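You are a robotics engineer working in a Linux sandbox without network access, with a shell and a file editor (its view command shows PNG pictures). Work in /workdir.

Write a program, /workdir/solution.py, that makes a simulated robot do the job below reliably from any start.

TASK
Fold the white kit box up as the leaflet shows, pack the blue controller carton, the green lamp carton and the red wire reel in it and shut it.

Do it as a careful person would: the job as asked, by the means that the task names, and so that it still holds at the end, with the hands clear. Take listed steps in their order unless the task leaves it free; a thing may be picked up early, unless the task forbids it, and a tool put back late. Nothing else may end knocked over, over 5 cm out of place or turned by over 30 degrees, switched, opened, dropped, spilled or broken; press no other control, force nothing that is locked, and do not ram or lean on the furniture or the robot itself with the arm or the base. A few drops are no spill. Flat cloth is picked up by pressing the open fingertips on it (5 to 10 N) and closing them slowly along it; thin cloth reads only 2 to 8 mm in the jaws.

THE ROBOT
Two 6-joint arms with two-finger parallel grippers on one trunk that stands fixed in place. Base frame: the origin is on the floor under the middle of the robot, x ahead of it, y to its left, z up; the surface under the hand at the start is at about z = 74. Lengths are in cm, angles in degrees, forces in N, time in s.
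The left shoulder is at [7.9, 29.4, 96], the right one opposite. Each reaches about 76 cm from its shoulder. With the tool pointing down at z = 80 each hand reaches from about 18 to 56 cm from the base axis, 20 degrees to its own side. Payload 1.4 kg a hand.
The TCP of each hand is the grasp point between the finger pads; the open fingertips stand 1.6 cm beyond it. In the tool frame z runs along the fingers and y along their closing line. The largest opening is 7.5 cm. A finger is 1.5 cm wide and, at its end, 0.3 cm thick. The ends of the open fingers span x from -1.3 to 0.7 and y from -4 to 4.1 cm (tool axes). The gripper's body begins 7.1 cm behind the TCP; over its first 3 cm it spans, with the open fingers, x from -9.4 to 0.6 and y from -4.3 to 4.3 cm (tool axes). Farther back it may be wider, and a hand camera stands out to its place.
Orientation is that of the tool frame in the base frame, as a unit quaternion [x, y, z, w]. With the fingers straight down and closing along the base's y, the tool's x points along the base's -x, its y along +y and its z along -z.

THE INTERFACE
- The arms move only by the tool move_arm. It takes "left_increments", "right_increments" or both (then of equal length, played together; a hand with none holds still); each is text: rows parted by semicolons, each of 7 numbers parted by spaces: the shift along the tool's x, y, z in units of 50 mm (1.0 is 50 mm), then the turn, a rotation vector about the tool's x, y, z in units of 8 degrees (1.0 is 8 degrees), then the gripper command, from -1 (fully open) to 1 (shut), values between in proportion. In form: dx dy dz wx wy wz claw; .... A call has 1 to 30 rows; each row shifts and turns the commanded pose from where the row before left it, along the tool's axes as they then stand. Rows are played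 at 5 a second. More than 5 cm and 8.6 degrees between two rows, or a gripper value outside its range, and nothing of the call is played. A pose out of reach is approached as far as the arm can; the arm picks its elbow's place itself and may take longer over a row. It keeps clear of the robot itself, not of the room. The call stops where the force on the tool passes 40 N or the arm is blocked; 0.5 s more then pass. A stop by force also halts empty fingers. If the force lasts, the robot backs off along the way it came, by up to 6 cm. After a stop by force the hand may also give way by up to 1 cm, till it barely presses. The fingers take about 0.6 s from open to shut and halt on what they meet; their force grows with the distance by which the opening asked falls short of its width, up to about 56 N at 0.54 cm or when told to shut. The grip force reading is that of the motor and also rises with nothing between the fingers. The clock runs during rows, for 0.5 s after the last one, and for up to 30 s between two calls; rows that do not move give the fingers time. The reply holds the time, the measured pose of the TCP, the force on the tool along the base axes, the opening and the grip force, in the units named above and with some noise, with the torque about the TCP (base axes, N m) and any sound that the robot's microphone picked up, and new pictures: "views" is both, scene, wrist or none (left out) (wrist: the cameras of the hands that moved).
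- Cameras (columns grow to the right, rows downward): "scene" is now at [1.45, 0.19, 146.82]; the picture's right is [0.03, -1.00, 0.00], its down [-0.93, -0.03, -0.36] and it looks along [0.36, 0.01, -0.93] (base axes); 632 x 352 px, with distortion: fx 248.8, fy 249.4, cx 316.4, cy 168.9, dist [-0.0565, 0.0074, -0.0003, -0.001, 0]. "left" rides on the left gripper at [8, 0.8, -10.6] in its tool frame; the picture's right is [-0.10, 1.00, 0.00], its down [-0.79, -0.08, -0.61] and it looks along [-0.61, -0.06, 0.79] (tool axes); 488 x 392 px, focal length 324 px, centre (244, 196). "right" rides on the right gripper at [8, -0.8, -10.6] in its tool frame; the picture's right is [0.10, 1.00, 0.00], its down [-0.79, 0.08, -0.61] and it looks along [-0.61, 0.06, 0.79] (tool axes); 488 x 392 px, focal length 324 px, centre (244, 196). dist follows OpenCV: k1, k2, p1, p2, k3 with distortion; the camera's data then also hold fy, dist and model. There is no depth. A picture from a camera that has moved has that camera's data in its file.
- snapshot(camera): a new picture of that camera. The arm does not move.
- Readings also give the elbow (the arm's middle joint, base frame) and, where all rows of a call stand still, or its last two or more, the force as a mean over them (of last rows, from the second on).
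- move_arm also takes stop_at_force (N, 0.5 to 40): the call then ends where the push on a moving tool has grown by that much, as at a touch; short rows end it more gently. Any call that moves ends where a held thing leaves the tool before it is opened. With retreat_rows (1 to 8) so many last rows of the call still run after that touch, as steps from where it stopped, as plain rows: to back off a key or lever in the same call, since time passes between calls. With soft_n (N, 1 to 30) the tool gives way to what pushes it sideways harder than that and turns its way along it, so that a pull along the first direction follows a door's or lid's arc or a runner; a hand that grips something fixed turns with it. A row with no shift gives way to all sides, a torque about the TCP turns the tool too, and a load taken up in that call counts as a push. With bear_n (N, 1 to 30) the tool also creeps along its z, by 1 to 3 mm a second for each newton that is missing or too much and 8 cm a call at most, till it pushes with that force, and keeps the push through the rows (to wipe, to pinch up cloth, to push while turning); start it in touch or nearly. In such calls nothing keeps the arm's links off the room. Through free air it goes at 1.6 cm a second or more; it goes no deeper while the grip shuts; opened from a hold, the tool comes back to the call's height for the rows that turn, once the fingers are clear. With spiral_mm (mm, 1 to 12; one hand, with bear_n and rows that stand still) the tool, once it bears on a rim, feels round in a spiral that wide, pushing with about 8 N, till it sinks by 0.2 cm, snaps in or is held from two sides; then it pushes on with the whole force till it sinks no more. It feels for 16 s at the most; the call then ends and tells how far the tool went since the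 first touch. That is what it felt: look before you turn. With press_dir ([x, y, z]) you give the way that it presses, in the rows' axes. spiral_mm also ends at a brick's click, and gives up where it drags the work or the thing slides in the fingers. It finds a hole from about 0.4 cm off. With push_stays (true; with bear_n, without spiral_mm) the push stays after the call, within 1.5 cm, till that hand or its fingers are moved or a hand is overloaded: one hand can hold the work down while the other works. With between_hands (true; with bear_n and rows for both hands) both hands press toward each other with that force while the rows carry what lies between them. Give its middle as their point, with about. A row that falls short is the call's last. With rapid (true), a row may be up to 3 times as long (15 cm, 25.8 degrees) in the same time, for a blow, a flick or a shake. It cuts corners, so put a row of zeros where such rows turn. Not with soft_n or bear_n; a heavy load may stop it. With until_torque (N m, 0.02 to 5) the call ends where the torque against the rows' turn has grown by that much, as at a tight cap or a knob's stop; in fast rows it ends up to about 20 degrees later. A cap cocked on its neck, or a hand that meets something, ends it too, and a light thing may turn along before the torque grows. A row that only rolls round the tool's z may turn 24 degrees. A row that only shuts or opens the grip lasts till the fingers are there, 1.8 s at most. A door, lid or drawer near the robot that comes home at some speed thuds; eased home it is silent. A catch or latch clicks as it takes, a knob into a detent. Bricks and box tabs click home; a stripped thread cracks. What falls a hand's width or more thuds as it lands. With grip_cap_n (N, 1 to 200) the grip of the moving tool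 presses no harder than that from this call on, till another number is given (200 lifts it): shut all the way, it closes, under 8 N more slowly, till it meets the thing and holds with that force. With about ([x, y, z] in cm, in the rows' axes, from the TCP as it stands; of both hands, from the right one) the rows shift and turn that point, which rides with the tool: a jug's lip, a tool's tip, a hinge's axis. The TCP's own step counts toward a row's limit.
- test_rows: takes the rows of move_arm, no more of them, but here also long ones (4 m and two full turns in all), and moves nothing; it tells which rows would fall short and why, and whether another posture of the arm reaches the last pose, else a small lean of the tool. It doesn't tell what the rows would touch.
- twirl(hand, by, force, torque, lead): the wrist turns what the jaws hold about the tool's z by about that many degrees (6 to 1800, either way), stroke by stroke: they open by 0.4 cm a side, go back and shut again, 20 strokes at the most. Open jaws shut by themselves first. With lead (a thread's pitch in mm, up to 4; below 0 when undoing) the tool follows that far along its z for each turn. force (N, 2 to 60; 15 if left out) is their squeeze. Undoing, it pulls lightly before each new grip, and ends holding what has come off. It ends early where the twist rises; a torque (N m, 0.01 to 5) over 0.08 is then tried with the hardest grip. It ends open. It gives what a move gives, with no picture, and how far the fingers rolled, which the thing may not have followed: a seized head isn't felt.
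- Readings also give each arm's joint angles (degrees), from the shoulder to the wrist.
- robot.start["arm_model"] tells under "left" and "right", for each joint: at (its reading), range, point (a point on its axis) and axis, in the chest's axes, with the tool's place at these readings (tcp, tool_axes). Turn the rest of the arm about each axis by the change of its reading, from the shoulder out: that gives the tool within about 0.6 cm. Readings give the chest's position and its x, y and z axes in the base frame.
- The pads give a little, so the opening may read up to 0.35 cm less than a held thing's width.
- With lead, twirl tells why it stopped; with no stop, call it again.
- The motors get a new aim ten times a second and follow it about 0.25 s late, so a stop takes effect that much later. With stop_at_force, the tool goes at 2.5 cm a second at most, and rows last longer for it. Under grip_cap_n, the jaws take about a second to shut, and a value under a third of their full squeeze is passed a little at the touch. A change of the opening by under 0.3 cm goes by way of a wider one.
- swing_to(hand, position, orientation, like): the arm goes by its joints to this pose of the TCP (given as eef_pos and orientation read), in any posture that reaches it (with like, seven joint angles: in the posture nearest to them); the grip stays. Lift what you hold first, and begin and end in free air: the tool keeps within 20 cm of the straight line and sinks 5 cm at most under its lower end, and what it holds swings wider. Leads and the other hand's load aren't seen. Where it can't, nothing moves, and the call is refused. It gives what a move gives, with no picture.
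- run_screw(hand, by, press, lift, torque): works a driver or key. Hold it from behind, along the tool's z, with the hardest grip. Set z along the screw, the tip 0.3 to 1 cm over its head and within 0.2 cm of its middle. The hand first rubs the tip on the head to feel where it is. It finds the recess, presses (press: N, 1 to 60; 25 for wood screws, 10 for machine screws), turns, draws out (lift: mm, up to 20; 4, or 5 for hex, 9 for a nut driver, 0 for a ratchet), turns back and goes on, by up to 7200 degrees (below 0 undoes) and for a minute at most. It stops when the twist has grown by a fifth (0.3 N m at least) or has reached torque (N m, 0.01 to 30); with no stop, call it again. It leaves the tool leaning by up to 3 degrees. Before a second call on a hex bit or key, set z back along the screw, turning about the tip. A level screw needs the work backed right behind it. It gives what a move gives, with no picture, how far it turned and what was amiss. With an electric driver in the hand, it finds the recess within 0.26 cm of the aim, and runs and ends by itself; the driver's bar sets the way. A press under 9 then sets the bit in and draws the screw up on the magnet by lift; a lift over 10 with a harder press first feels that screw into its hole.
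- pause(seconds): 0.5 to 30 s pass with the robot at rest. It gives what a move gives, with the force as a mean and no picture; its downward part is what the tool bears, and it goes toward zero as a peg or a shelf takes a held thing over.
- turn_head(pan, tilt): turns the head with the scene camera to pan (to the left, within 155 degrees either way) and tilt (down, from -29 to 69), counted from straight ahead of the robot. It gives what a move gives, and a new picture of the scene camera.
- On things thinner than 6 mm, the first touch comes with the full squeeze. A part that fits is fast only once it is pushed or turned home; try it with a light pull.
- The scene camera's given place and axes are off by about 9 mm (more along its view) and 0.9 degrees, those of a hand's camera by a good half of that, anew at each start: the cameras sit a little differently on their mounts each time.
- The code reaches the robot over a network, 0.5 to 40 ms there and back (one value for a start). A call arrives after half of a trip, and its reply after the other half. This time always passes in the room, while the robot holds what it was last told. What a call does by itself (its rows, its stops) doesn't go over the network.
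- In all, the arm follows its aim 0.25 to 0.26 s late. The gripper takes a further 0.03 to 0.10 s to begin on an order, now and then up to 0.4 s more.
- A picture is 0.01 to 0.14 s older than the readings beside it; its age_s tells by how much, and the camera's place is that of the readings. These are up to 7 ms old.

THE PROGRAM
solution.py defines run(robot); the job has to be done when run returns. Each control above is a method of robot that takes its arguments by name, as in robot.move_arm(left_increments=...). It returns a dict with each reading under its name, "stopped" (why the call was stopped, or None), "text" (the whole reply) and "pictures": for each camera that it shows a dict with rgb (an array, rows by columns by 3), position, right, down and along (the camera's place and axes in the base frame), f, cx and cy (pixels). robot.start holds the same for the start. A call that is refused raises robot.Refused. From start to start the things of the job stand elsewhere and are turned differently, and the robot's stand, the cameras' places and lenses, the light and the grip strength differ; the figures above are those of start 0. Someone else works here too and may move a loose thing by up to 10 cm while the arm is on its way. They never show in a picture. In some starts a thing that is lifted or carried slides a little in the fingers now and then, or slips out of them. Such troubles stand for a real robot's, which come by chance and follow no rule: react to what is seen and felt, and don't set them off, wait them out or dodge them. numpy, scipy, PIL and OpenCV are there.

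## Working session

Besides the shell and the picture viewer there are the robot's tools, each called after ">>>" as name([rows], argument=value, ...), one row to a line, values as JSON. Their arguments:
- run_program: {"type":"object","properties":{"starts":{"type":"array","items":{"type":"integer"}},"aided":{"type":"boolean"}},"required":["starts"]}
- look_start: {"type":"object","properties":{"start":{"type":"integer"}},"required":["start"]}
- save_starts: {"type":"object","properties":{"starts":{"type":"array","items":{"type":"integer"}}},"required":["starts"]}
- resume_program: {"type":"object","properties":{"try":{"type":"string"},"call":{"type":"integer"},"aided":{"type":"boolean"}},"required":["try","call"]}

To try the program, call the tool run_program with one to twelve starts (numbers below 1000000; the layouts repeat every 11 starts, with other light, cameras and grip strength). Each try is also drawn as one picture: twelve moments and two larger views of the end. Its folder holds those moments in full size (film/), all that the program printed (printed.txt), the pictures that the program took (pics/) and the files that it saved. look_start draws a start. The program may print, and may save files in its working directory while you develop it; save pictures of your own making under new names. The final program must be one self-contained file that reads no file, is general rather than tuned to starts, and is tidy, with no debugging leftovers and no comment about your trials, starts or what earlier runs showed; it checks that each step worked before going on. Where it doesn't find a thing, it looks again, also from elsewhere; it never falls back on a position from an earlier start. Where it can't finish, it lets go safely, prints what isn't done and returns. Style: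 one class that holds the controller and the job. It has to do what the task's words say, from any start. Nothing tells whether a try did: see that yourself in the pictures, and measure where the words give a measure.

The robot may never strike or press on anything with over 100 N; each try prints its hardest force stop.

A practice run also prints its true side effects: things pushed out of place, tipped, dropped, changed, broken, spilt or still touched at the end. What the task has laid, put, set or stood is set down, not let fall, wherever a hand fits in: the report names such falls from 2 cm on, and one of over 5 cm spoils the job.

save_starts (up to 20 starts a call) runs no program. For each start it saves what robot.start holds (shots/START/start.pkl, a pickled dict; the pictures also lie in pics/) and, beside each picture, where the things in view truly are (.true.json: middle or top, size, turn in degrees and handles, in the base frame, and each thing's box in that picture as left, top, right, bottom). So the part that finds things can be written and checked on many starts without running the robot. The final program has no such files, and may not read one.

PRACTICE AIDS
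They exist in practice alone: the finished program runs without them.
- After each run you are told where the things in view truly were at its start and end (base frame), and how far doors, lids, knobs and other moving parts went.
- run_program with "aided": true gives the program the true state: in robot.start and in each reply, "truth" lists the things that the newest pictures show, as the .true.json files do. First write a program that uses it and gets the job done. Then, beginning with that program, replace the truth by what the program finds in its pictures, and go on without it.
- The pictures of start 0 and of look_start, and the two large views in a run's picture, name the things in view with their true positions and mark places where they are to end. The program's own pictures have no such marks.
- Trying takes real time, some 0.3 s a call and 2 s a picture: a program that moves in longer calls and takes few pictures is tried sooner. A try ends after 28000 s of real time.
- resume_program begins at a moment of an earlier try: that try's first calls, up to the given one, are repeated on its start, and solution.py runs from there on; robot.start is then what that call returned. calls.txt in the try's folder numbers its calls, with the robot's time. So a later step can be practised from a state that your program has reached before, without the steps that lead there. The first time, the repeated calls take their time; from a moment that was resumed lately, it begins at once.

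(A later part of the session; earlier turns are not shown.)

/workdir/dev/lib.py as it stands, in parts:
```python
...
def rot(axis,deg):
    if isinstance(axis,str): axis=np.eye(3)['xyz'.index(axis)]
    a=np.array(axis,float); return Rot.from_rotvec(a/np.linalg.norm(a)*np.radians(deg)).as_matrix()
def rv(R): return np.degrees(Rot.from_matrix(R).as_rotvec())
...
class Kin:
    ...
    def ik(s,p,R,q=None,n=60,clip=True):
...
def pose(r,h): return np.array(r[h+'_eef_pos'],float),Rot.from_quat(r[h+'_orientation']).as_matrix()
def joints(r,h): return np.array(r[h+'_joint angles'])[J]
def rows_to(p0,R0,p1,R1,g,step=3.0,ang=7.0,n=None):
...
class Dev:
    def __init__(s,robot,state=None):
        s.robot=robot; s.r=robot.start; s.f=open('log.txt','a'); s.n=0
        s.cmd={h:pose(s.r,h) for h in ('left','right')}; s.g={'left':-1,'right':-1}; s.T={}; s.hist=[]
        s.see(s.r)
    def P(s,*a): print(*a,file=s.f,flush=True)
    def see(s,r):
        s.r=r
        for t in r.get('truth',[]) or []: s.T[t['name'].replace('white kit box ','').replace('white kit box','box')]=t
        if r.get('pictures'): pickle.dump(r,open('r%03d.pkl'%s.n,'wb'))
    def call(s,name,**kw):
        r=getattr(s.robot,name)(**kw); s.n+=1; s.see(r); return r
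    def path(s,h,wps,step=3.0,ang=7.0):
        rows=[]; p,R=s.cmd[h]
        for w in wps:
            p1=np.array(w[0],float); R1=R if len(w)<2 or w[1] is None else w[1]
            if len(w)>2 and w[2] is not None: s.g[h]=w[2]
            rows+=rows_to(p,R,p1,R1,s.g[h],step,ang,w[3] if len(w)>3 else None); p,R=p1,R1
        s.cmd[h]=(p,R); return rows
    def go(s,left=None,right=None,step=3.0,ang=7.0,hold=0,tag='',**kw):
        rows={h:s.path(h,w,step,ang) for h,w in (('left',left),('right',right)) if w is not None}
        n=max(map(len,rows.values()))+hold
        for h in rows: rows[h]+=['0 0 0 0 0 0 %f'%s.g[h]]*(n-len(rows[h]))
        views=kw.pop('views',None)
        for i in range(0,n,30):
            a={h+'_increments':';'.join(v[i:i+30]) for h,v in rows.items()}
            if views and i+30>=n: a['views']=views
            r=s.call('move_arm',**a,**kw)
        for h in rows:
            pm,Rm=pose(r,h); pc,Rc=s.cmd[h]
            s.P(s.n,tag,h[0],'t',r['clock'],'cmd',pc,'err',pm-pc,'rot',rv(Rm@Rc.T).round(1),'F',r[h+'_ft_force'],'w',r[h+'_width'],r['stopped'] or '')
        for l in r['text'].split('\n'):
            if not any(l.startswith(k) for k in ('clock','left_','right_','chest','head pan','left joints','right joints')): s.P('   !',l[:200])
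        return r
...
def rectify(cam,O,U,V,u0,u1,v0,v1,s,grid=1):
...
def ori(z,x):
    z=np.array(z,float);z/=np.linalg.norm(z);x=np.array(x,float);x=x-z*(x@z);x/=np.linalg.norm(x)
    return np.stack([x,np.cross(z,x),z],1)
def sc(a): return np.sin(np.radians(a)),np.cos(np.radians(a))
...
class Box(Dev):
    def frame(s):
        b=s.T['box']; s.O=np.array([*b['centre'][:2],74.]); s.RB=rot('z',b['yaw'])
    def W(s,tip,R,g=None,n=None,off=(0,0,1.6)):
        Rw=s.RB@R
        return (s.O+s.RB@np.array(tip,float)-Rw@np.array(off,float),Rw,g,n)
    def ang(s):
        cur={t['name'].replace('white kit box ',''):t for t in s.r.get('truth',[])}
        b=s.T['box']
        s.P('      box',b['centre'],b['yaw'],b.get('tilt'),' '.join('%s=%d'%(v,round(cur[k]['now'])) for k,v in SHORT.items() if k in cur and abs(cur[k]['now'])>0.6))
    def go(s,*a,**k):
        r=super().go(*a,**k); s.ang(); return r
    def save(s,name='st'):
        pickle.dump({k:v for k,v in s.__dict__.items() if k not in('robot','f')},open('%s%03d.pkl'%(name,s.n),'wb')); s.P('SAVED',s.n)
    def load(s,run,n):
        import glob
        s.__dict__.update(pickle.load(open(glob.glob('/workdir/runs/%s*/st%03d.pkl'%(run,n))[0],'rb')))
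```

>>> run_program(starts=[0], aided=true)

```text
start 0: the program ran to its end; ended at 36 s after 26 calls; force stops 3, the hardest at 42 N; side effects: kit box is still touched; picture: runs/005_start0/film.png
truly, at the start (base frame, cm): white kit box middle [41.4, 5.3, 74.1], turned -72.0 degrees; blue controller carton middle [48.2, 29.4, 74.9], turned 101.0 degrees; white kit box inside top [41.6, 5.4, 74.3], turned -72.0 degrees; green lamp carton middle [53.8, -11.6, 74.9], turned 55.0 degrees; red wire reel middle [38.1, -16.1, 74.9], turned -119.0 degrees; white kit box left side middle [38.0, 16.0, 74.1], turned to -0.0 degrees (shut 90.0, open 0.0); white kit box left front ear middle [29.2, 13.2, 74.1], turned to -0.0 degrees (shut 90.0, open 0.0); white kit box left back ear middle [46.8, 18.8, 74.1], turned to 0.0 degrees (shut 90.0, open 0.0); white kit box front wall middle [32.6, 2.5, 74.1], turned to -0.0 degrees (shut 90.0, open 0.0); white kit box wall top middle [29.9, 1.7, 74.1], turned to -0.0 degrees (shut 90.0, open 0.0); white kit box back wall middle [50.2, 8.1, 74.1], turned to -0.0 degrees (shut 90.0, open 0.0); white kit box inner wall middle [27.1, 0.8, 74.1], turned to -0.0 degrees (shut 90.0, open 0.0); white kit box left lid wing middle [55.7, 20.4, 74.1], turned to 0.0 degrees (shut 90.0, open 0.0); white kit box lid middle [58.5, 10.7, 74.1], turned to -0.0 degrees (shut 90.0, open 0.0); white kit box right side middle [44.8, -5.4, 74.1], turned to -0.0 degrees (shut 90.0, open 0.0); white kit box right front ear middle [36.0, -8.2, 74.1], turned to -0.0 degrees (shut 90.0, open 0.0)
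truly, at the end (base frame, cm): white kit box middle [41.6, 4.7, 74.1], turned -72.0 degrees; blue controller carton middle [48.2, 29.4, 74.9], turned 101.0 degrees; white kit box inside top [41.8, 4.7, 74.3], turned -72.0 degrees; green lamp carton middle [53.8, -11.6, 74.9], turned 55.0 degrees; red wire reel middle [38.1, -16.1, 74.9], turned -119.0 degrees; white kit box right side middle [45.1, -6.0, 74.2], turned to 0.0 degrees (shut 90.0, open 0.0); white kit box front wall middle [32.8, 1.8, 74.2], turned to 0.0 degrees (shut 90.0, open 0.0); white kit box left side middle [38.1, 15.4, 74.1], turned to -0.0 degrees (shut 90.0, open 0.0); white kit box right front ear middle [36.3, -8.8, 74.2], turned to 0.0 degrees (shut 90.0, open 0.0); white kit box wall top middle [30.1, 0.9, 74.2], turned to -0.0 degrees (shut 90.0, open 0.0); white kit box left front ear middle [29.3, 12.5, 74.2], turned to 0.1 degrees (shut 90.0, open 0.0); white kit box back wall middle [50.4, 7.5, 74.1], turned to 0.0 degrees (shut 90.0, open 0.0); white kit box inner wall middle [27.4, 0.1, 74.2], turned to -0.0 degrees (shut 90.0, open 0.0); white kit box left back ear middle [46.9, 18.2, 74.2], turned to 0.1 degrees (shut 90.0, open 0.0); white kit box right back ear middle [53.8, -3.1, 74.2], turned to 0.0 degrees (shut 90.0, open 0.0); white kit box lid middle [58.7, 10.2, 74.1], turned to -0.0 degrees (shut 90.0, open 0.0)
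truly, parts that move: white kit box left side turns from 90 (shut) to 0 (open) degrees: -0 at the start, -0 to -0 on the way, -0 at the end; white kit box left front ear turns from 90 (shut) to 0 (open) degrees: -0 at the start, -0 to 0.1 on the way, 0.1 at the end; white kit box left back ear turns from 90 (shut) to 0 (open) degrees: 0 at the start, 0 to 0.1 on the way, 0.1 at the end; white kit box front wall turns from 90 (shut) to 0 (open) degrees: -0 at the start, -0 to -0 on the way, 0 at the end; white kit box wall top turns from 90 (shut) to 0 (open) degrees: -0 at the start, -0 to -0 on the way, -0 at the end; white kit box back wall turns from 90 (shut) to 0 (open) degrees: -0 at the start, -0 to -0 on the way, 0 at the end; white kit box inner wall turns from 90 (shut) to 0 (open) degrees: -0 at the start, -0 to -0 on the way, -0 at the end; white kit box left lid wing turns from 90 (shut) to 0 (open) degrees: 0 at the start, 0 to 0 on the way, 0 at the end
```

```bash
cd /workdir; D=$(ls -d runs/* | tail -1); tail -n +11 $D/log.txt; python3 dev/sheet.py 'pics/0*left.png' 4 0.9 flip
```

```text
      box [41.4, 5.3, 74.1] -72.0 0 
6  l t 14.1 cmd [36.21 21.28 79.39] err [-1.01 -1.27 -1.84] rot [ 2.2 -6.7  0.6] F [-0.4, 0.1, 2.4] w 0.0 
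6  r t 14.1 cmd [40.64  0.15 78.42] err [-0.2  -0.3   0.12] rot [-1.2  0.4  0.2] F [-0.3, 0.5, 1.3] w 0.0 
      box [41.4, 5.3, 74.1] -72.0 0 
7 z1.0 l t 15.2 cmd [36.21 21.28 76.39] err [-1.29 -1.59 -0.74] rot [-0.5 -4.6  1. ] F [-1.3, -0.3, 1.3] w 0.0 stopped in row 3 (left hand): the force on the tool passed its limit at 42 N (the readings are from after the stop); the commanded pose is now the measured one
7 z1.0 r t 15.2 cmd [40.64  0.15 76.42] err [-0.1  -0.23  0.11] rot [-0.9 -0.   0.2] F [-0.9, -0.8, -0.5] w 0.0 stopped in row 3 (left hand): the force on the tool passed its limit at 42 N (the readings are from after the stop); the commanded pose is now the measured one
   ! stops so far: 1, the hardest at 42 N
   ! stopped in row 3 (left hand): the force on the tool passed its limit at 42 N (the readings are from after the stop); the commanded pose is now the measured one
      box [41.4, 5.3, 74.1] -72.0 0 
8 z0.5 l t 16.3 cmd [36.21 21.28 75.89] err [-1.32 -1.6  -0.32] rot [-1.  -4.3  1.1] F [-3.5, 8.5, 17.1] w 0.0 
8 z0.5 r t 16.3 cmd [40.64  0.15 75.92] err [-0.22 -0.28  0.35] rot [-1.1  0.3  0.1] F [-1.9, -0.9, 1.3] w 0.0 
   ! stops so far: 1, the hardest at 42 N
      box [41.4, 5.3, 74.1] -72.0 0 
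9 z0.2 l t 17.5 cmd [36.21 21.28 75.59] err [-1.36 -1.62 -0.1 ] rot [-1.5 -3.9  1.1] F [-4.7, 13.5, 25.4] w 0.0 
9 z0.2 r t 17.5 cmd [40.64  0.15 75.62] err [-0.28 -0.32  0.39] rot [-1.1  0.4  0.2] F [-1.3, -0.6, 3.5] w 0.0 
   ! stops so far: 1, the hardest at 42 N
      box [41.4, 5.3, 74.1] -72.0 0 
10 z-0.1 l t 18.6 cmd [36.21 21.28 75.29] err [-1.42 -1.6   0.06] rot [-1.7 -3.5  1.2] F [-5.1, 16.4, 30.8] w 0.0 
10 z-0.1 r t 18.6 cmd [40.64  0.15 75.32] err [-0.34 -0.3   0.62] rot [-0.9  0.7  0.2] F [-1.7, -1.2, 5.4] w 0.0 
   ! stops so far: 1, the hardest at 42 N
      box [41.4, 5.3, 74.1] -72.0 0 
11 z-0.4 l t 19.7 cmd [36.21 21.28 74.99] err [-1.29 -1.58  0.57] rot [-2.6 -3.7  1.5] F [-2.6, 7.5, 15.2] w 0.0 stopped in row 3 (left hand): the force on the tool passed its limit at 42 N (the readings are from after the stop); the commanded pose is now the measured one
11 z-0.4 r t 19.7 cmd [40.64  0.15 75.02] err [-0.4  -0.18  1.  ] rot [-0.3  1.1  0.4] F [0.8, -1.7, 5.0] w 0.0 stopped in row 3 (left hand): the force on the tool passed its limit at 42 N (the readings are from after the stop); the commanded pose is now the measured one
   ! stops so far: 2, the hardest at 42 N
   ! stopped in row 3 (left hand): the force on the tool passed its limit at 42 N (the readings are from after the stop); the commanded pose is now the measured one
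      box [41.4, 5.3, 74.1] -72.0 0 
12 z-0.7 l t 20.8 cmd [36.21 21.28 74.69] err [-1.32 -1.61  0.82] rot [-3.1 -3.3  1.5] F [-3.4, 13.5, 24.0] w 0.0 
12 z-0.7 r t 20.8 cmd [40.64  0.15 74.72] err [-0.43 -0.18  1.24] rot [-0.4  1.1  0.4] F [-1.5, -2.5, 4.3] w 0.0 
   ! stops so far: 2, the hardest at 42 N
      box [41.4, 5.3, 74.1] -72.0 0 
13  l t 21.9 cmd [36.21 21.28 75.29] err [-1.29 -1.6   0.36] rot [-2.6 -3.7  1.4] F [0.8, 7.5, 7.5] w 0.0 
   ! stops so far: 2, the hardest at 42 N
      box [41.4, 5.3, 74.1] -72.0 0 
SAVED 13
14 x-14.5 l t 22.9 cmd [36.67 19.85 75.29] err [-1.47 -0.77  0.4 ] rot [-2.  -3.5  1.3] F [-0.1, -0.5, 1.0] w 0.0 stopped in row 2 (left hand): the force on the tool passed its limit at 40 N (the readings are from after the stop); the commanded pose is now the measured one
   ! stops so far: 3, the hardest at 42 N
   ! stopped in row 2 (left hand): the force on the tool passed its limit at 40 N (the readings are from after the stop); the commanded pose is now the measured one
      box [41.4, 5.3, 74.1] -73.0 0 
15 x-14.0 l t 23.9 cmd [36.83 19.38 75.29] err [-1.71 -0.61  0.41] rot [-1.9 -3.5  0.7] F [-1.0, 5.5, 4.8] w 0.0 
   ! stops so far: 3, the hardest at 42 N
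      box [41.4, 5.3, 74.1] -73.0 0 
16 x-13.5 l t 24.8 cmd [36.98 18.9  75.29] err [-1.82 -0.29  0.36] rot [-1.1 -3.3  0.4] F [-1.4, 10.5, 9.3] w 0.0 
   ! stops so far: 3, the hardest at 42 N
      box [41.4, 5.3, 74.1] -72.0 0 
17 x-13.0 l t 25.7 cmd [37.14 18.42 75.29] err [-1.96 -0.25  0.39] rot [-0.9 -3.2  0.3] F [-2.3, 6.4, 7.5] w 0.0 
   ! stops so far: 3, the hardest at 42 N
      box [41.5, 4.9, 74.1] -72.0 0 
19 a10 l t 26.9 cmd [37.26 18.03 75.98] err [-1.83 -0.45  0.11] rot [-1.4 -3.3  0.5] F [0.7, 0.4, -1.4] w 0.0 
   ! stops so far: 3, the hardest at 42 N
      box [41.6, 4.7, 74.1] -72.0 0 
20 a20 l t 28.0 cmd [37.32 17.86 76.65] err [-1.67 -0.5   0.22] rot [-1.5 -3.9  0.4] F [0.7, -0.1, -3.2] w 0.0 
   ! stops so far: 3, the hardest at 42 N
      box [41.6, 4.7, 74.1] -72.0 0 
21 a30 l t 29.2 cmd [37.41 17.58 77.29] err [-1.75 -0.49  0.24] rot [-1.6 -3.9  0.4] F [1.0, 0.6, -1.5] w 0.0 
   ! stops so far: 3, the hardest at 42 N
      box [41.6, 4.7, 74.1] -72.0 0 
22 a45 l t 30.5 cmd [37.61 16.98 78.11] err [-1.83 -0.58  0.3 ] rot [-2.  -3.9  0.4] F [-1.0, 0.6, -2.2] w 0.0 
   ! stops so far: 3, the hardest at 42 N
      box [41.6, 4.7, 74.1] -72.0 0 
23 a60 l t 31.8 cmd [37.86 16.19 78.75] err [-1.84 -0.57  0.33] rot [-2.4 -3.9  0.2] F [0.3, 0.6, -1.7] w 0.0 
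   ! stops so far: 3, the hardest at 42 N
      box [41.6, 4.7, 74.1] -72.0 0 
24 a75 l t 33.2 cmd [38.16 15.27 79.15] err [-1.91 -0.58  0.52] rot [-2.5 -3.8  0.2] F [1.1, -0.6, -2.2] w 0.0 
   ! stops so far: 3, the hardest at 42 N
      box [41.6, 4.7, 74.1] -72.0 0 
25 a90 l t 34.5 cmd [38.48 14.29 79.29] err [-1.9  -0.62  0.72] rot [-2.5 -3.9  0.2] F [-1.5, 0.5, 0.7] w 0.0 
   ! stops so far: 3, the hardest at 42 N
      box [41.6, 4.7, 74.1] -72.0 0 
26  l t 36.2 cmd [36.21 21.28 79.39] err [-1.81 -0.59  0.04] rot [-1.7 -3.6  1.1] F [3.3, 0.3, -2.3] w 0.0 
   ! stops so far: 3, the hardest at 42 N
      box [41.6, 4.7, 74.1] -72.0 0 
```

View /workdir/tmp/a.png

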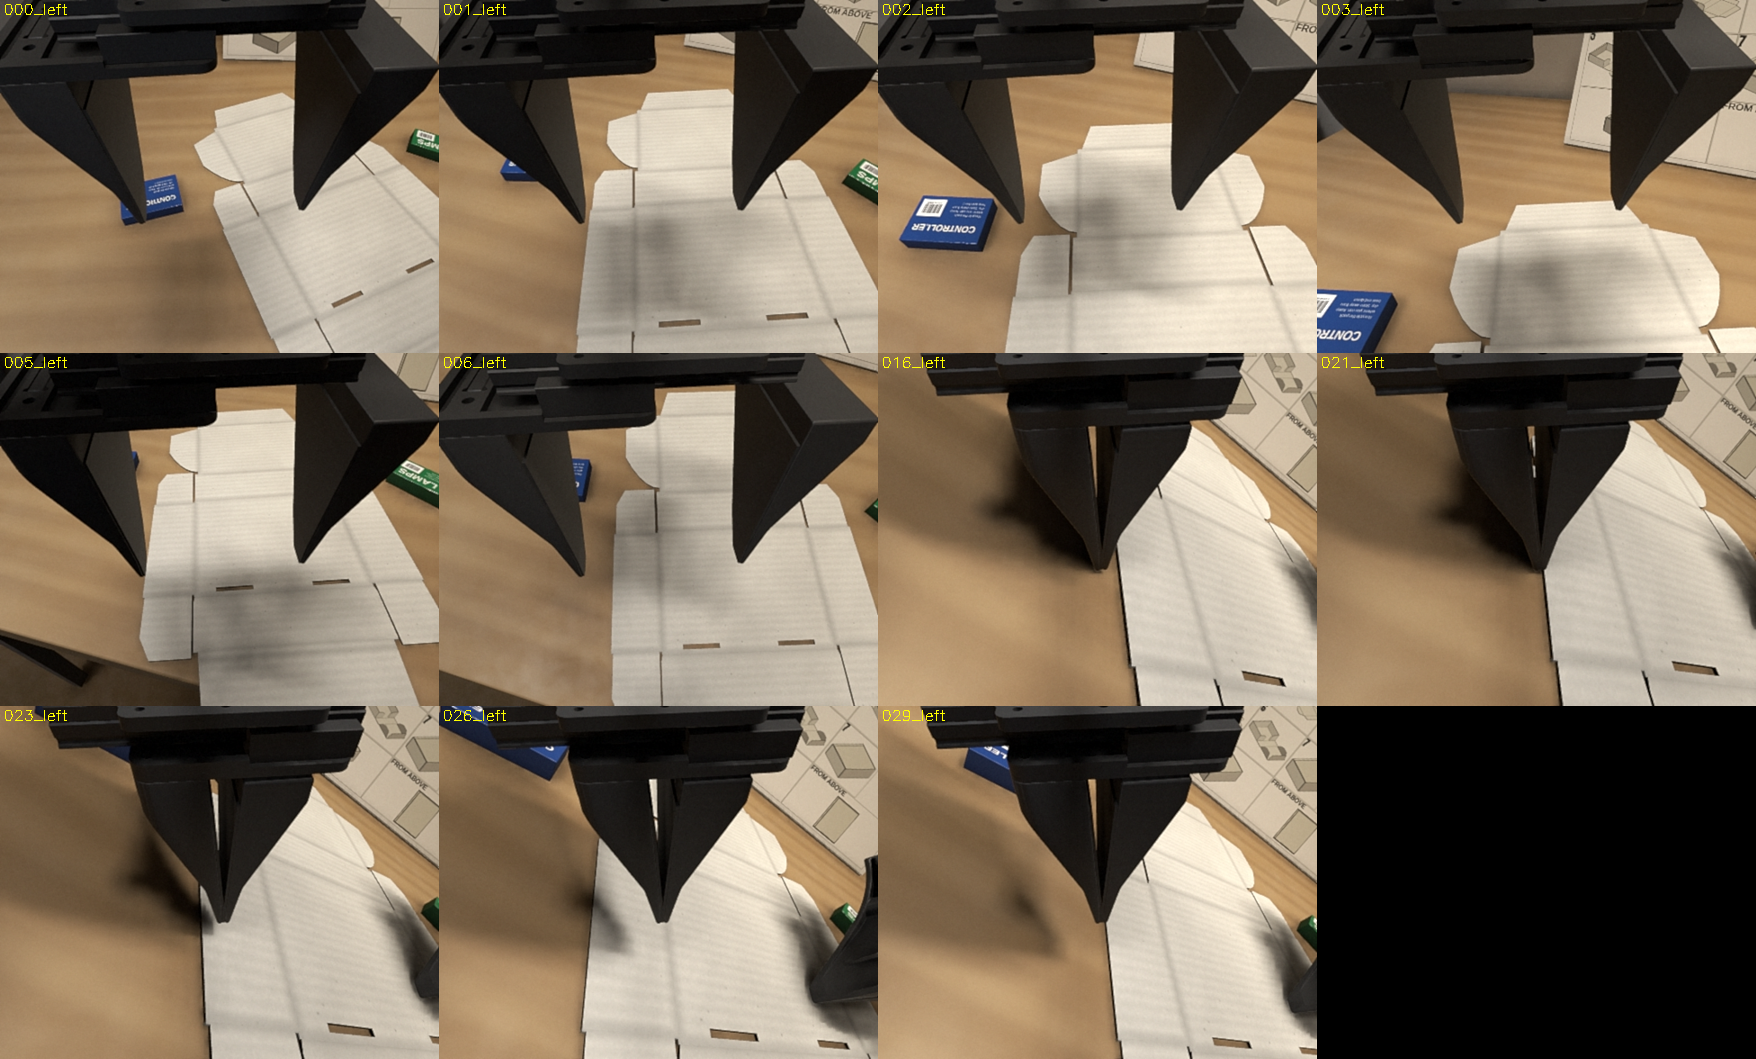

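```bash
cd /workdir; D=$(ls -d runs/* | tail -1); head -n 11 $D/log.txt | grep -v box; python3 -c "
import sys; sys.path.insert(0,'dev')
from lib import *
import glob
D=sorted(glob.glob('runs/*'))[-1]
out=[]
O=np.array([41.4,5.3,74.28]);R=rot('z',-72.3)
for n in (2,3,4):
    r=pickle.load(open(D+'/r%03d.pkl'%n,'rb'))
    cam=r['pictures']['left']
    out.append(rectify(cam,O,R[:,0],R[:,1],-16,16,-20,31,20))
cv2.imwrite('tmp/a.png',np.hstack(out))
"
```

```text
1  l t 1.8 cmd [35.74  9.77 91.6 ] err [-0.21  0.03  0.04] rot [-0.2  0.3 -0.4] F [-3.4, 1.9, -0.6] w 7.51 
2  l t 3.5 cmd [45.25 12.86 89.6 ] err [0.05 0.07 0.04] rot [-0.3 -0.3  0.5] F [-4.3, 1.3, -1.1] w 7.51 
3  l t 5.2 cmd [51.14 12.67 89.53] err [-0.22 -0.15  0.02] rot [-0.5  0.6 -0. ] F [-5.1, 1.9, -0.4] w 7.51 
4  l t 7.8 cmd [28.13  7.3  89.6 ] err [ 0.02  0.07 -0.08] rot [ 0.7  0.1 -0.3] F [1.2, -1.7, -0.5] w 7.51 
5  l t 9.1 cmd [38.99 15.03 95.43] err [-2.29 -1.92 -1.99] rot [ 2.5 -8.8  0.8] F [-2.7, 0.8, -0.5] w 7.51 
   ! left hand out of reach, approached as far as the arm can: row 4 (row 4: joint 4 at its end (1 is at the shoulder); short by 1.2 cm and 2.0 degrees)
```

View /workdir/tmp/a.png

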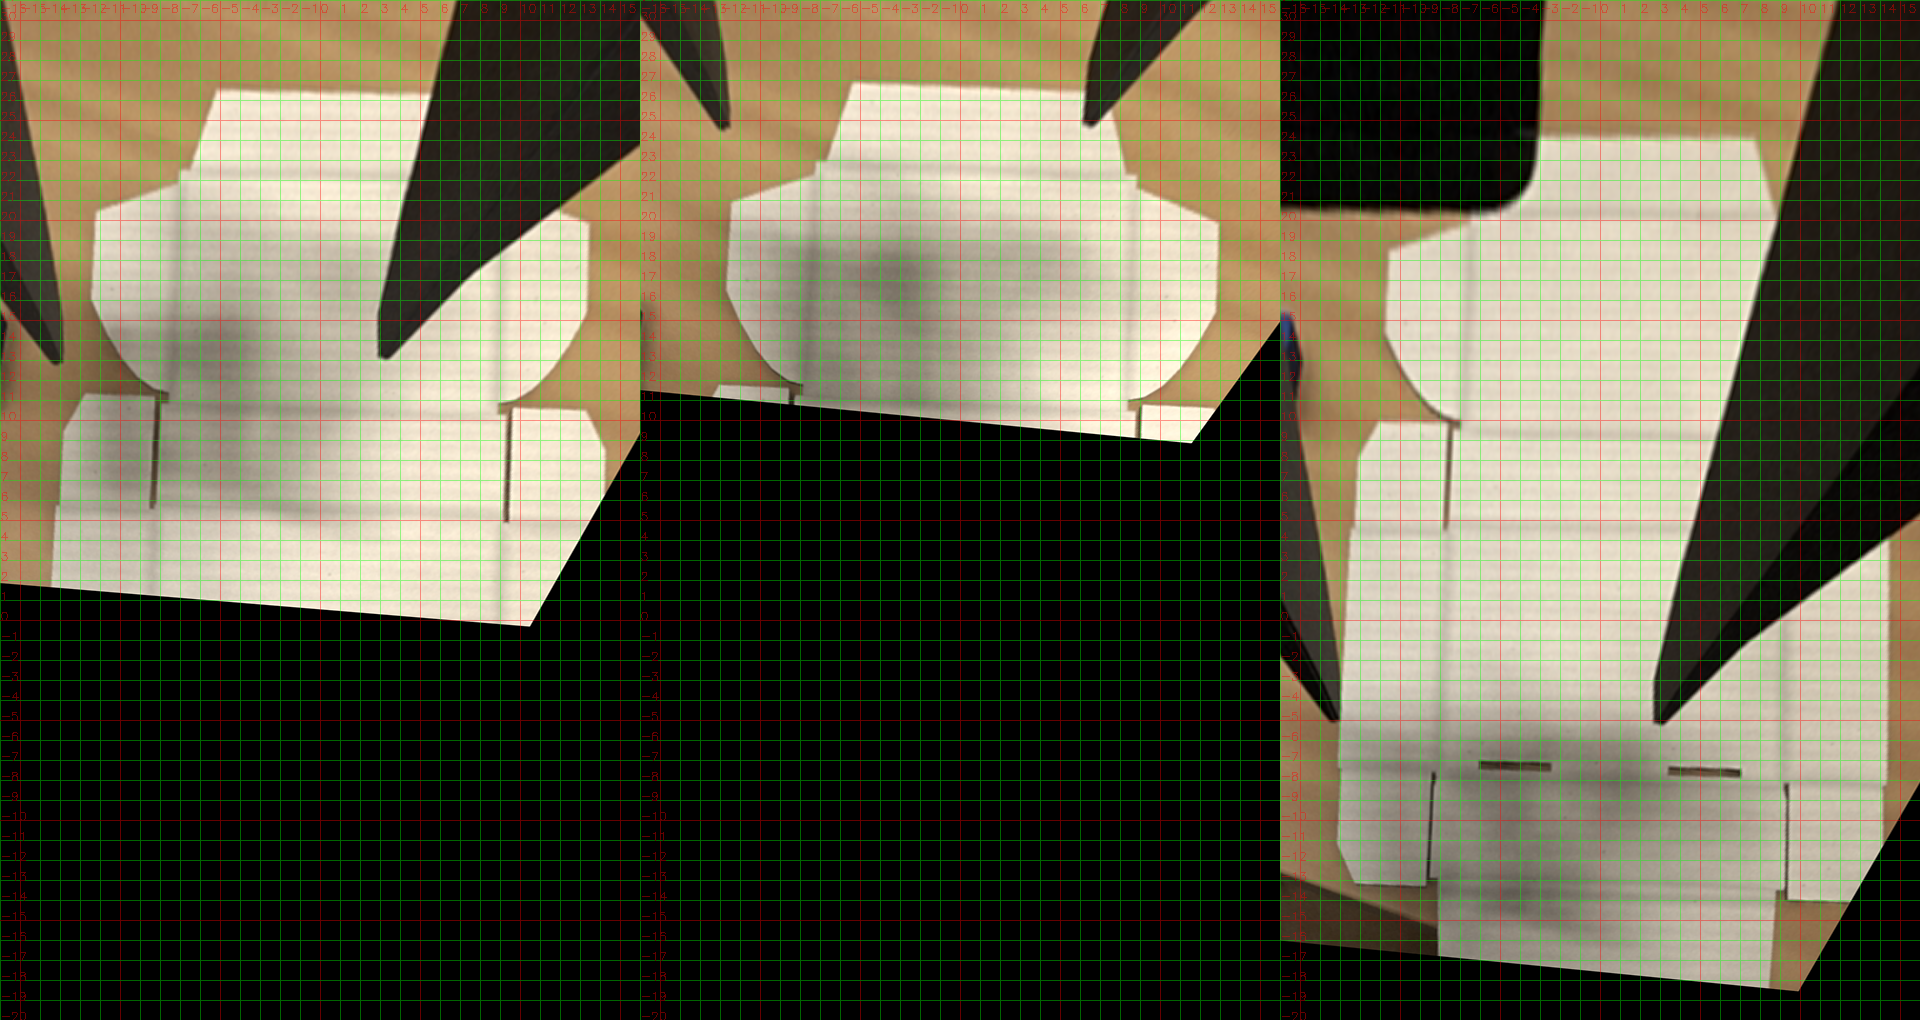

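```bash
cd /workdir
python3 - <<'EOF'
s=open('/workdir/dev/lib.py').read()
s=s.replace("""        s.see(s.r)
    def P""","""        s.see(s.r)
        s.kin={h:Kin(s.r['arm_model'][h]) for h in s.cmd}; s.q={h:joints(s.r,h) for h in s.cmd}; s.quiet=False
    def P""")
s=s.replace("""            rows+=rows_to(p,R,p1,R1,s.g[h],step,ang,w[3] if len(w)>3 else None); p,R=p1,R1
""","""            new=rows_to(p,R,p1,R1,s.g[h],step,ang,w[3] if len(w)>3 else None); rows+=new
            wv=Rot.from_matrix(R.T@R1).as_rotvec()
            for t in np.linspace(0,1,min(len(new),6)+1)[1:]:
                q,e=s.kin[h].ik(p+(p1-p)*t,R@Rot.from_rotvec(wv*t).as_matrix(),s.q[h]); s.q[h]=q
                if e>0.1: s.P('UNREACHABLE',h,p1,t,q,e); raise SystemExit
            p,R=p1,R1
""")
s=s.replace("""            r=s.call('move_arm',**a,**kw)
""","""            r=s.call('move_arm',**a,**kw)
            if r['stopped']: break
""")
s=s.replace("""            s.P(s.n,tag,h[0],'t',r['clock'],'cmd',pc,'err',pm-pc,'rot',rv(Rm@Rc.T).round(1),'F',r[h+'_ft_force'],'w',r[h+'_width'],r['stopped'] or '')
""","""            RB=getattr(s,'RB',np.eye(3))
            if not s.quiet or r['stopped']: s.P(s.n,tag,h[0],'err',RB.T@(pm-pc),'rot',(RB.T@rv(Rm@Rc.T)).round(1),'F',(RB.T@r[h+'_ft_force']).round(1),'w',r[h+'_width'])
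            s.hist.append((h,s.q[h].copy(),joints(r,h),r[h+'_ft_force'],r[h+'_torque']))
            if r['stopped'] or 'out of reach' in r['text']: s.cmd[h]=(pm,Rm)
""")
s=s.replace("'left joints','right joints'","'left joints','right joints','stops so far'")
s=s.replace("        s.P('      box'","        if not s.quiet: s.P('      box'")
s+='''
    def tip(s,h,off=(0,0,1.6)):
        p,R=pose(s.r,h); return s.RB.T@(p+R@np.array(off,float)-s.O)
    def touch(s,h,xy,R,g,off=(0,0,1.6),z0=1.2):
        """lower in steps till the tip stops following; returns the read height of the contact"""
        q=s.quiet; s.quiet=True
        s.go(**{h:[s.W((*xy,z0+1),R,g,off=off)]}); z=z0; log=[]
        while z>-2:
            r=s.go(**{h:[s.W((*xy,z),R,g,off=off)]})
            zm=s.tip(h,off)[2]; log.append((round(z,2),round(float(zm),2),r[h+'_ft_force'][2]))
            if r[h+'_ft_force'][2]>5 or zm-z>0.55: break
            z-=0.2
        s.quiet=q; s.P('touch',h,log); return zm
'''
open('/workdir/dev/lib.py','w').write(s)
EOF
cat > solution.py <<'EOF'
import sys; sys.path.insert(0,'/workdir/dev')
from lib import *
def run(robot):
    d=Box(robot); d.frame(); W=d.W
    def lean(a): return ori([sc(a)[0],0,-sc(a)[1]],[0,-1,0])
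    Rr=ori([-sc(20)[0],0.2,-sc(20)[1]],[0,-1,0])
    d.go(left=[W((-16,0,4),lean(30),1)],right=[W((4,-2,14),Rr,1),W((4,-2,3),Rr,1)],views='scene')
    zr=d.touch('right',(4,-2),Rr,1)
    d.go(right=[W((4,-2,zr-1.0),Rr,1)],hold=2)
    d.save()
    for a,g,off in [(30,1,(0,0,1.6)),(15,-1,(0,3.75,1.6)),(45,-1,(0,3.75,1.6))]:
        d.frame(); R=lean(a); w=lambda x,z:W((x,0,z),R,g,off=off)
        d.P('VARIANT',a,g)
        d.go(left=[w(-15,3)])
        z=d.touch('left',(-15,0),R,g,off)
        d.go(left=[w(-15,z+0.0)],hold=1)
        d.go(left=[w(-13.3,z)],step=0.3,hold=1,tag='in',views='wrist')
        for x,h in [(-13.2,.3),(-13.1,.6),(-12.9,1.2),(-12.5,2)]:
            d.go(left=[w(x,z+h)],step=0.2,tag='h%.1f'%h)
        d.call('snapshot',camera='left')
        d.go(left=[w(-15,3)],hold=2)
        if d.T['left side']['now']>2: break
EOF
```

```text
(no output)
```

>>> run_program(starts=[0], aided=true)

```text
start 0: the program ran to its end; ended at 60 s after 62 calls; force stops 0; side effects: kit box is still touched; picture: runs/006_start0/film.png
truly, at the start (base frame, cm): white kit box middle [41.4, 5.3, 74.1], turned -72.0 degrees; blue controller carton middle [48.2, 29.4, 74.9], turned 101.0 degrees; white kit box inside top [41.6, 5.4, 74.3], turned -72.0 degrees; green lamp carton middle [53.8, -11.6, 74.9], turned 55.0 degrees; red wire reel middle [38.1, -16.1, 74.9], turned -119.0 degrees; white kit box left side middle [38.0, 16.0, 74.1], turned to -0.0 degrees (shut 90.0, open 0.0); white kit box left front ear middle [29.2, 13.2, 74.1], turned to -0.0 degrees (shut 90.0, open 0.0); white kit box left back ear middle [46.8, 18.8, 74.1], turned to 0.0 degrees (shut 90.0, open 0.0); white kit box front wall middle [32.6, 2.5, 74.1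], turned to -0.0 degrees (shut 90.0, open 0.0); white kit box wall top middle [29.9, 1.7, 74.1], turned to -0.0 degrees (shut 90.0, open 0.0); white kit box back wall middle [50.2, 8.1, 74.1], turned to -0.0 degrees (shut 90.0, open 0.0); white kit box inner wall middle [27.1, 0.8, 74.1], turned to -0.0 degrees (shut 90.0, open 0.0); white kit box left lid wing middle [55.7, 20.4, 74.1], turned to 0.0 degrees (shut 90.0, open 0.0); white kit box lid middle [58.5, 10.7, 74.1], turned to -0.0 degrees (shut 90.0, open 0.0); white kit box right side middle [44.8, -5.4, 74.1], turned to -0.0 degrees (shut 90.0, open 0.0); white kit box right front ear middle [36.0, -8.2, 74.1], turned to -0.0 degrees (shut 90.0, open 0.0)
truly, at the end (base frame, cm): white kit box middle [41.4, 5.4, 74.1], turned -73.0 degrees; blue controller carton middle [48.2, 29.4, 74.9], turned 101.0 degrees; white kit box inside top [41.6, 5.5, 74.3], turned -73.0 degrees; green lamp carton middle [53.8, -11.6, 74.9], turned 55.0 degrees; red wire reel middle [38.1, -16.1, 74.9], turned -119.0 degrees; white kit box right side middle [44.8, -5.3, 74.1], turned to 0.0 degrees (shut 90.0, open 0.0); white kit box left side middle [38.0, 16.1, 74.2], turned to 0.0 degrees (shut 90.0, open 0.0); white kit box front wall middle [32.6, 2.6, 74.1], turned to 0.0 degrees (shut 90.0, open 0.0); white kit box right front ear middle [35.9, -8.1, 74.2], turned to 0.0 degrees (shut 90.0, open 0.0); white kit box left back ear middle [46.8, 18.8, 74.2], turned to 0.0 degrees (shut 90.0, open 0.0); white kit box wall top middle [29.8, 1.8, 74.2], turned to -0.0 degrees (shut 90.0, open 0.0); white kit box left front ear middle [29.2, 13.3, 74.2], turned to 0.0 degrees (shut 90.0, open 0.0); white kit box back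 wall middle [50.2, 8.2, 74.1], turned to 0.0 degrees (shut 90.0, open 0.0); white kit box right back ear middle [53.5, -2.5, 74.2], turned to 0.0 degrees (shut 90.0, open 0.0); white kit box inner wall middle [27.1, 0.9, 74.2], turned to -0.0 degrees (shut 90.0, open 0.0); white kit box left lid wing middle [55.8, 20.5, 74.2], turned to -0.0 degrees (shut 90.0, open 0.0)
truly, parts that move: white kit box left side turns from 90 (shut) to 0 (open) degrees: -0 at the start, -0 to 0.4 on the way, 0 at the end; white kit box left front ear turns from 90 (shut) to 0 (open) degrees: -0 at the start, -0 to -0 on the way, 0 at the end; white kit box left back ear turns from 90 (shut) to 0 (open) degrees: 0 at the start, 0 to 0 on the way, 0 at the end; white kit box front wall turns from 90 (shut) to 0 (open) degrees: -0 at the start, -0 to -0 on the way, 0 at the end; white kit box wall top turns from 90 (shut) to 0 (open) degrees: -0 at the start, -0 to -0 on the way, -0 at the end; white kit box back wall turns from 90 (shut) to 0 (open) degrees: -0 at the start, -0 to -0 on the way, 0 at the end; white kit box inner wall turns from 90 (shut) to 0 (open) degrees: -0 at the start, -0 to -0 on the way, -0 at the end; white kit box left lid wing turns from 90 (shut) to 0 (open) degrees: 0 at the start, 0 to 0 on the way, -0 at the end
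```

```bash
cd /workdir; D=$(ls -d runs/* | tail -1); cat $D/log.txt; python3 dev/sheet.py 'pics/0[1-9]*left.png' 4 0.8 flip
```

```text
1  l err [-0.3  -0.11 -0.11] rot [ 0.1  0.7 -0.3] F [-0.1  0.7 -0.2] w 0.0
1  r err [ 0.35 -0.55  0.21] rot [-1. -1. -0.] F [0.  0.  0.7] w 0.0
      box [41.4, 5.3, 74.1] -72.0 0 
touch right [(1.2, 1.42, 1.7), (1.0, 1.21, 1.7), (0.8, 0.89, 0.7), (0.6, 0.83, 1.3), (0.4, 0.65, 2.0), (0.2, 0.6, 4.5), (0.0, 0.56, 6.6)]
10  r err [ 0.02 -0.11  0.86] rot [-0.4  0.4  0.1] F [ 3.6 -0.2 12.6] w 0.0
      box [41.4, 5.3, 74.1] -72.0 0 
SAVED 10
VARIANT 30 1
11  l err [-0.2  -0.28  0.09] rot [-0.2  0.4 -0.4] F [-1.  -2.   0.1] w 0.0
      box [41.4, 5.3, 74.1] -72.0 0 
touch left [(1.2, 1.41, 1.2), (1.0, 1.18, 1.6), (0.8, 0.92, 1.2), (0.6, 0.75, 2.1), (0.4, 0.47, 1.9), (0.2, 0.29, 0.2), (0.0, 0.2, 7.5)]
20  l err [-0.1  -0.1   0.03] rot [ 0.2  0.2 -0.2] F [-1.9 -0.   4.2] w 0.0
      box [41.4, 5.3, 74.1] -73.0 0 
21 in l err [-0.45 -0.25  0.01] rot [-0.   0.7 -0.5] F [-5.  -1.6  4.6] w 0.0
      box [41.4, 5.3, 74.1] -73.0 0 
22 h0.3 l err [-0.54 -0.22 -0.23] rot [ 0.   1.1 -0.5] F [-4.9  0.8  3.4] w 0.0
      box [41.4, 5.3, 74.1] -73.0 0 
23 h0.6 l err [-0.61 -0.21 -0.49] rot [ 0.2  1.6 -0.6] F [-5.   1.  -0.4] w 0.0
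      box [41.4, 5.3, 74.1] -73.0 0 
24 h1.2 l err [-0.24 -0.05 -0.36] rot [ 0.2  0.7 -0.2] F [ 0.2  0.8 -2.7] w 0.0
      box [41.4, 5.3, 74.1] -73.0 0 
25 h2.0 l err [-0.15  0.1  -0.4 ] rot [ 0.5  0.4 -0.2] F [-0.5  0.1 -1.5] w 0.0
      box [41.4, 5.3, 74.1] -73.0 0 
27  l err [ 0.01  0.06 -0.23] rot [0.2 0.5 0.5] F [-0.1  2.8 -1.9] w 0.0
      box [41.4, 5.3, 74.1] -73.0 0 
VARIANT 15 -1
28  l err [0.44 0.23 0.15] rot [ 0.9 -1.8 -0.9] F [-0.5 -1.7  1. ] w 7.47
      box [41.4, 5.3, 74.1] -73.0 0 
touch left [(1.2, 1.44, 1.5), (1.0, 1.28, 0.5), (0.8, 0.98, 0.7), (0.6, 0.73, 1.6), (0.4, 0.54, 1.9), (0.2, 0.39, 1.1), (0.0, 0.2, 1.0), (-0.2, 0.08, 1.2), (-0.4, 0.0, 7.4)]
39  l err [ 0.03 -0.1   0.08] rot [-0.1 -0.2  0.1] F [-1.  -0.4  3.7] w 7.47
      box [41.4, 5.4, 74.1] -73.0 0 
40 in l err [-0.28  0.03  0.03] rot [ 0.4  0.5 -0.4] F [-3.2 -1.6  1.1] w 7.51
      box [41.4, 5.4, 74.1] -73.0 0 
41 h0.3 l err [-0.36 -0.08 -0.13] rot [ 0.2  0.9 -0.4] F [-2.6 -0.5 -1. ] w 7.51
      box [41.4, 5.4, 74.1] -73.0 0 
42 h0.6 l err [-0.44 -0.27 -0.31] rot [-0.2  1.1 -0.3] F [-1.6  1.  -2.2] w 7.51
      box [41.4, 5.4, 74.1] -73.0 0 
43 h1.2 l err [-0.15 -0.   -0.33] rot [ 0.4  0.4 -0.2] F [-0.5  0.5 -2.1] w 7.47
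      box [41.4, 5.4, 74.1] -73.0 0 
44 h2.0 l err [-0.11  0.08 -0.29] rot [ 0.4  0.3 -0.2] F [-0.   0.6 -3.1] w 7.47
      box [41.4, 5.4, 74.1] -73.0 0 
46  l err [-0.01  0.16 -0.19] rot [0.3 0.3 0.6] F [ 2.3  3.  -1.9] w 7.47
      box [41.4, 5.4, 74.1] -73.0 0 
VARIANT 45 -1
47  l err [-0.33 -0.11 -0.23] rot [-1.   2.   1.1] F [ 0.8 -0.2  1. ] w 7.47
      box [41.4, 5.4, 74.1] -73.0 0 
touch left [(1.2, 1.27, 1.3), (1.0, 0.99, 1.5), (0.8, 0.86, 3.0), (0.6, 0.65, 1.1), (0.4, 0.47, 2.0), (0.2, 0.3, 6.3)]
55  l err [ 0.   -0.03  0.01] rot [-0.2  0.4  0.5] F [-1.   0.2  3.1] w 7.47
      box [41.4, 5.4, 74.1] -73.0 0 
56 in l err [-0.19 -0.21  0.  ] rot [-0.2  0.4 -0.2] F [-6.2 -2.1  7.3] w 7.47
      box [41.4, 5.4, 74.1] -73.0 0 
57 h0.3 l err [-0.26 -0.21 -0.29] rot [-0.1  0.7 -0.2] F [-6.5  0.4  5.7] w 7.47
      box [41.4, 5.4, 74.1] -73.0 0 
58 h0.6 l err [-0.34 -0.18 -0.56] rot [ 0.1  1.2 -0.1] F [-3.4 -0.1 -0.5] w 7.51
      box [41.4, 5.4, 74.1] -73.0 0 
59 h1.2 l err [-0.12  0.01 -0.33] rot [0.6 0.6 0. ] F [ 1.5  0.4 -1.8] w 7.47
      box [41.4, 5.4, 74.1] -73.0 0 
60 h2.0 l err [-0.06 -0.   -0.26] rot [ 0.6  0.3 -0.1] F [-0.3  1.2 -1.7] w 7.47
      box [41.4, 5.4, 74.1] -73.0 0 
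62  l err [ 0.    0.11 -0.2 ] rot [0.2 0.5 0.5] F [ 1.6  2.8 -2.3] w 7.47
      box [41.4, 5.4, 74.1] -73.0 0 
```

View /workdir/tmp/a.png

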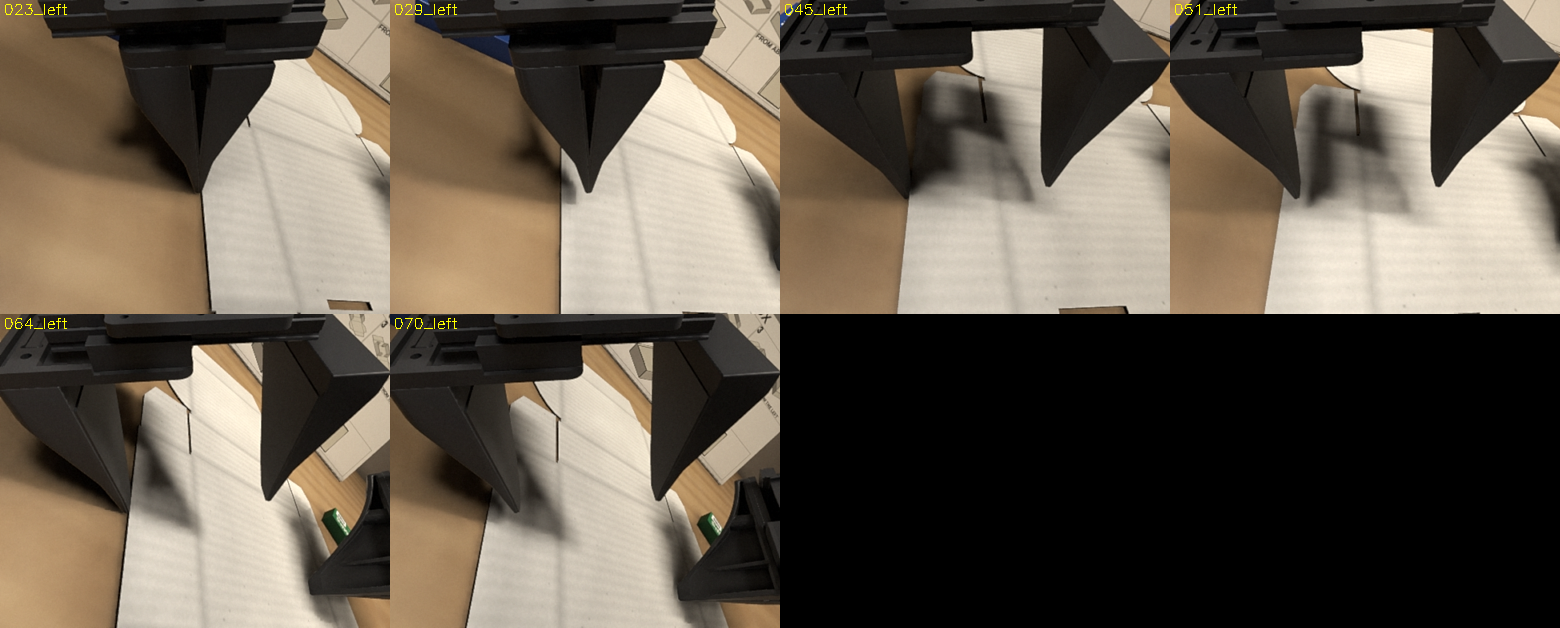

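```bash
cd /workdir; cat > solution.py <<'EOF'
import sys; sys.path.insert(0,'/workdir/dev')
from lib import *
def run(robot):
    d=Box(robot); d.load('006',10); W=d.W
    def lean(a): return ori([sc(a)[0],0,-sc(a)[1]],[0,-1,0])
    for a,g,off,z in [(0,-1,(0,3.75,1.6),None),(8,-1,(0,3.75,1.6),None),(30,1,(0,0,1.6),0.2),(45,-1,(0,3.75,1.6),0.3)]:
        if a==0: continue
        d.frame(); R=lean(a); w=lambda x,z:W((x,0,z),R,g,off=off)
        d.P('VARIANT',a,g)
        d.go(left=[w(-15,3)])
        if z is None: z=d.touch('left',(-15,0),R,g,off,z0=0.6)
        d.go(left=[w(-15,z-0.1)],step=0.5,hold=1)
        d.go(left=[w(-12.0,z-0.1)],step=0.3,hold=1,tag='in',views='wrist')
        for x,h in [(-12.0,.3),(-12.0,.6),(-12.0,.9),(-12.0,1.3),(-11.8,2)]:
            d.go(left=[w(x,z+h)],step=0.2,tag='h%.1f'%h)
        d.call('snapshot',camera='left')
        if d.T['left side']['now']>2: d.save(); break
        d.go(left=[w(-15,3)],hold=2)
EOF
```

```text
(no output)
```

>>> resume_program(try="006_start0", call=10, aided=true)

```text
start 0: the program ran to its end; ended at 54 s after 37 calls; force stops 0; side effects: kit box is still touched; picture: runs/007_start0/film.png
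truly, at the start (base frame, cm): white kit box middle [41.4, 5.3, 74.1], turned -72.0 degrees; blue controller carton middle [48.2, 29.4, 74.9], turned 101.0 degrees; white kit box inside top [41.6, 5.4, 74.3], turned -72.0 degrees; green lamp carton middle [53.8, -11.6, 74.9], turned 55.0 degrees; red wire reel middle [38.1, -16.1, 74.9], turned -119.0 degrees; white kit box left side middle [38.0, 16.0, 74.1], turned to -0.0 degrees (shut 90.0, open 0.0); white kit box left front ear middle [29.2, 13.2, 74.1], turned to -0.0 degrees (shut 90.0, open 0.0); white kit box left back ear middle [46.8, 18.8, 74.1], turned to 0.0 degrees (shut 90.0, open 0.0); white kit box front wall middle [32.6, 2.5, 74.1], turned to -0.0 degrees (shut 90.0, open 0.0); white kit box wall top middle [29.9, 1.7, 74.1], turned to -0.0 degrees (shut 90.0, open 0.0); white kit box back wall middle [50.2, 8.1, 74.1], turned to -0.0 degrees (shut 90.0, open 0.0); white kit box inner wall middle [27.1, 0.8, 74.1], turned to -0.0 degrees (shut 90.0, open 0.0); white kit box left lid wing middle [55.7, 20.4, 74.1], turned to 0.0 degrees (shut 90.0, open 0.0); white kit box lid middle [58.5, 10.7, 74.1], turned to -0.0 degrees (shut 90.0, open 0.0); white kit box right side middle [44.8, -5.4, 74.1], turned to -0.0 degrees (shut 90.0, open 0.0); white kit box right front ear middle [36.0, -8.2, 74.1], turned to -0.0 degrees (shut 90.0, open 0.0)
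truly, at the end (base frame, cm): white kit box middle [41.7, 5.0, 74.1], turned -74.0 degrees; blue controller carton middle [48.2, 29.4, 74.9], turned 101.0 degrees; white kit box inside top [41.9, 5.0, 74.3], turned -74.0 degrees; green lamp carton middle [53.8, -11.6, 74.9], turned 55.0 degrees; red wire reel middle [38.1, -16.1, 74.9], turned -119.0 degrees; white kit box right side middle [44.8, -5.8, 74.2], turned to 0.0 degrees (shut 90.0, open 0.0); white kit box left side middle [38.7, 15.8, 74.2], turned to 0.0 degrees (shut 90.0, open 0.0); white kit box front wall middle [32.9, 2.5, 74.2], turned to 0.0 degrees (shut 90.0, open 0.0); white kit box right front ear middle [35.9, -8.3, 74.2], turned to 0.0 degrees (shut 90.0, open 0.0); white kit box wall top middle [30.1, 1.7, 74.2], turned to -0.0 degrees (shut 90.0, open 0.0); white kit box left front ear middle [29.8, 13.3, 74.2], turned to 0.0 degrees (shut 90.0, open 0.0); white kit box left back ear middle [47.5, 18.3, 74.2], turned to 0.1 degrees (shut 90.0, open 0.0); white kit box back wall middle [50.6, 7.5, 74.1], turned to 0.0 degrees (shut 90.0, open 0.0); white kit box right back ear middle [53.6, -3.3, 74.2], turned to 0.0 degrees (shut 90.0, open 0.0); white kit box inner wall middle [27.3, 0.9, 74.2], turned to -0.0 degrees (shut 90.0, open 0.0); white kit box left lid wing middle [56.5, 19.6, 74.2], turned to 0.1 degrees (shut 90.0, open 0.0)
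truly, parts that move: white kit box left side turns from 90 (shut) to 0 (open) degrees: -0 at the start, -0 to 4.1 on the way, 0 at the end; white kit box left front ear turns from 90 (shut) to 0 (open) degrees: -0 at the start, -0 to -0 on the way, 0 at the end; white kit box left back ear turns from 90 (shut) to 0 (open) degrees: 0 at the start, 0 to 0.1 on the way, 0.1 at the end; white kit box front wall turns from 90 (shut) to 0 (open) degrees: -0 at the start, -0 to -0 on the way, 0 at the end; white kit box wall top turns from 90 (shut) to 0 (open) degrees: -0 at the start, -0 to -0 on the way, -0 at the end; white kit box back wall turns from 90 (shut) to 0 (open) degrees: -0 at the start, -0 to -0 on the way, 0 at the end; white kit box inner wall turns from 90 (shut) to 0 (open) degrees: -0 at the start, -0 to -0 on the way, -0 at the end; white kit box left lid wing turns from 90 (shut) to 0 (open) degrees: 0 at the start, 0 to 0.1 on the way, 0.1 at the end
```

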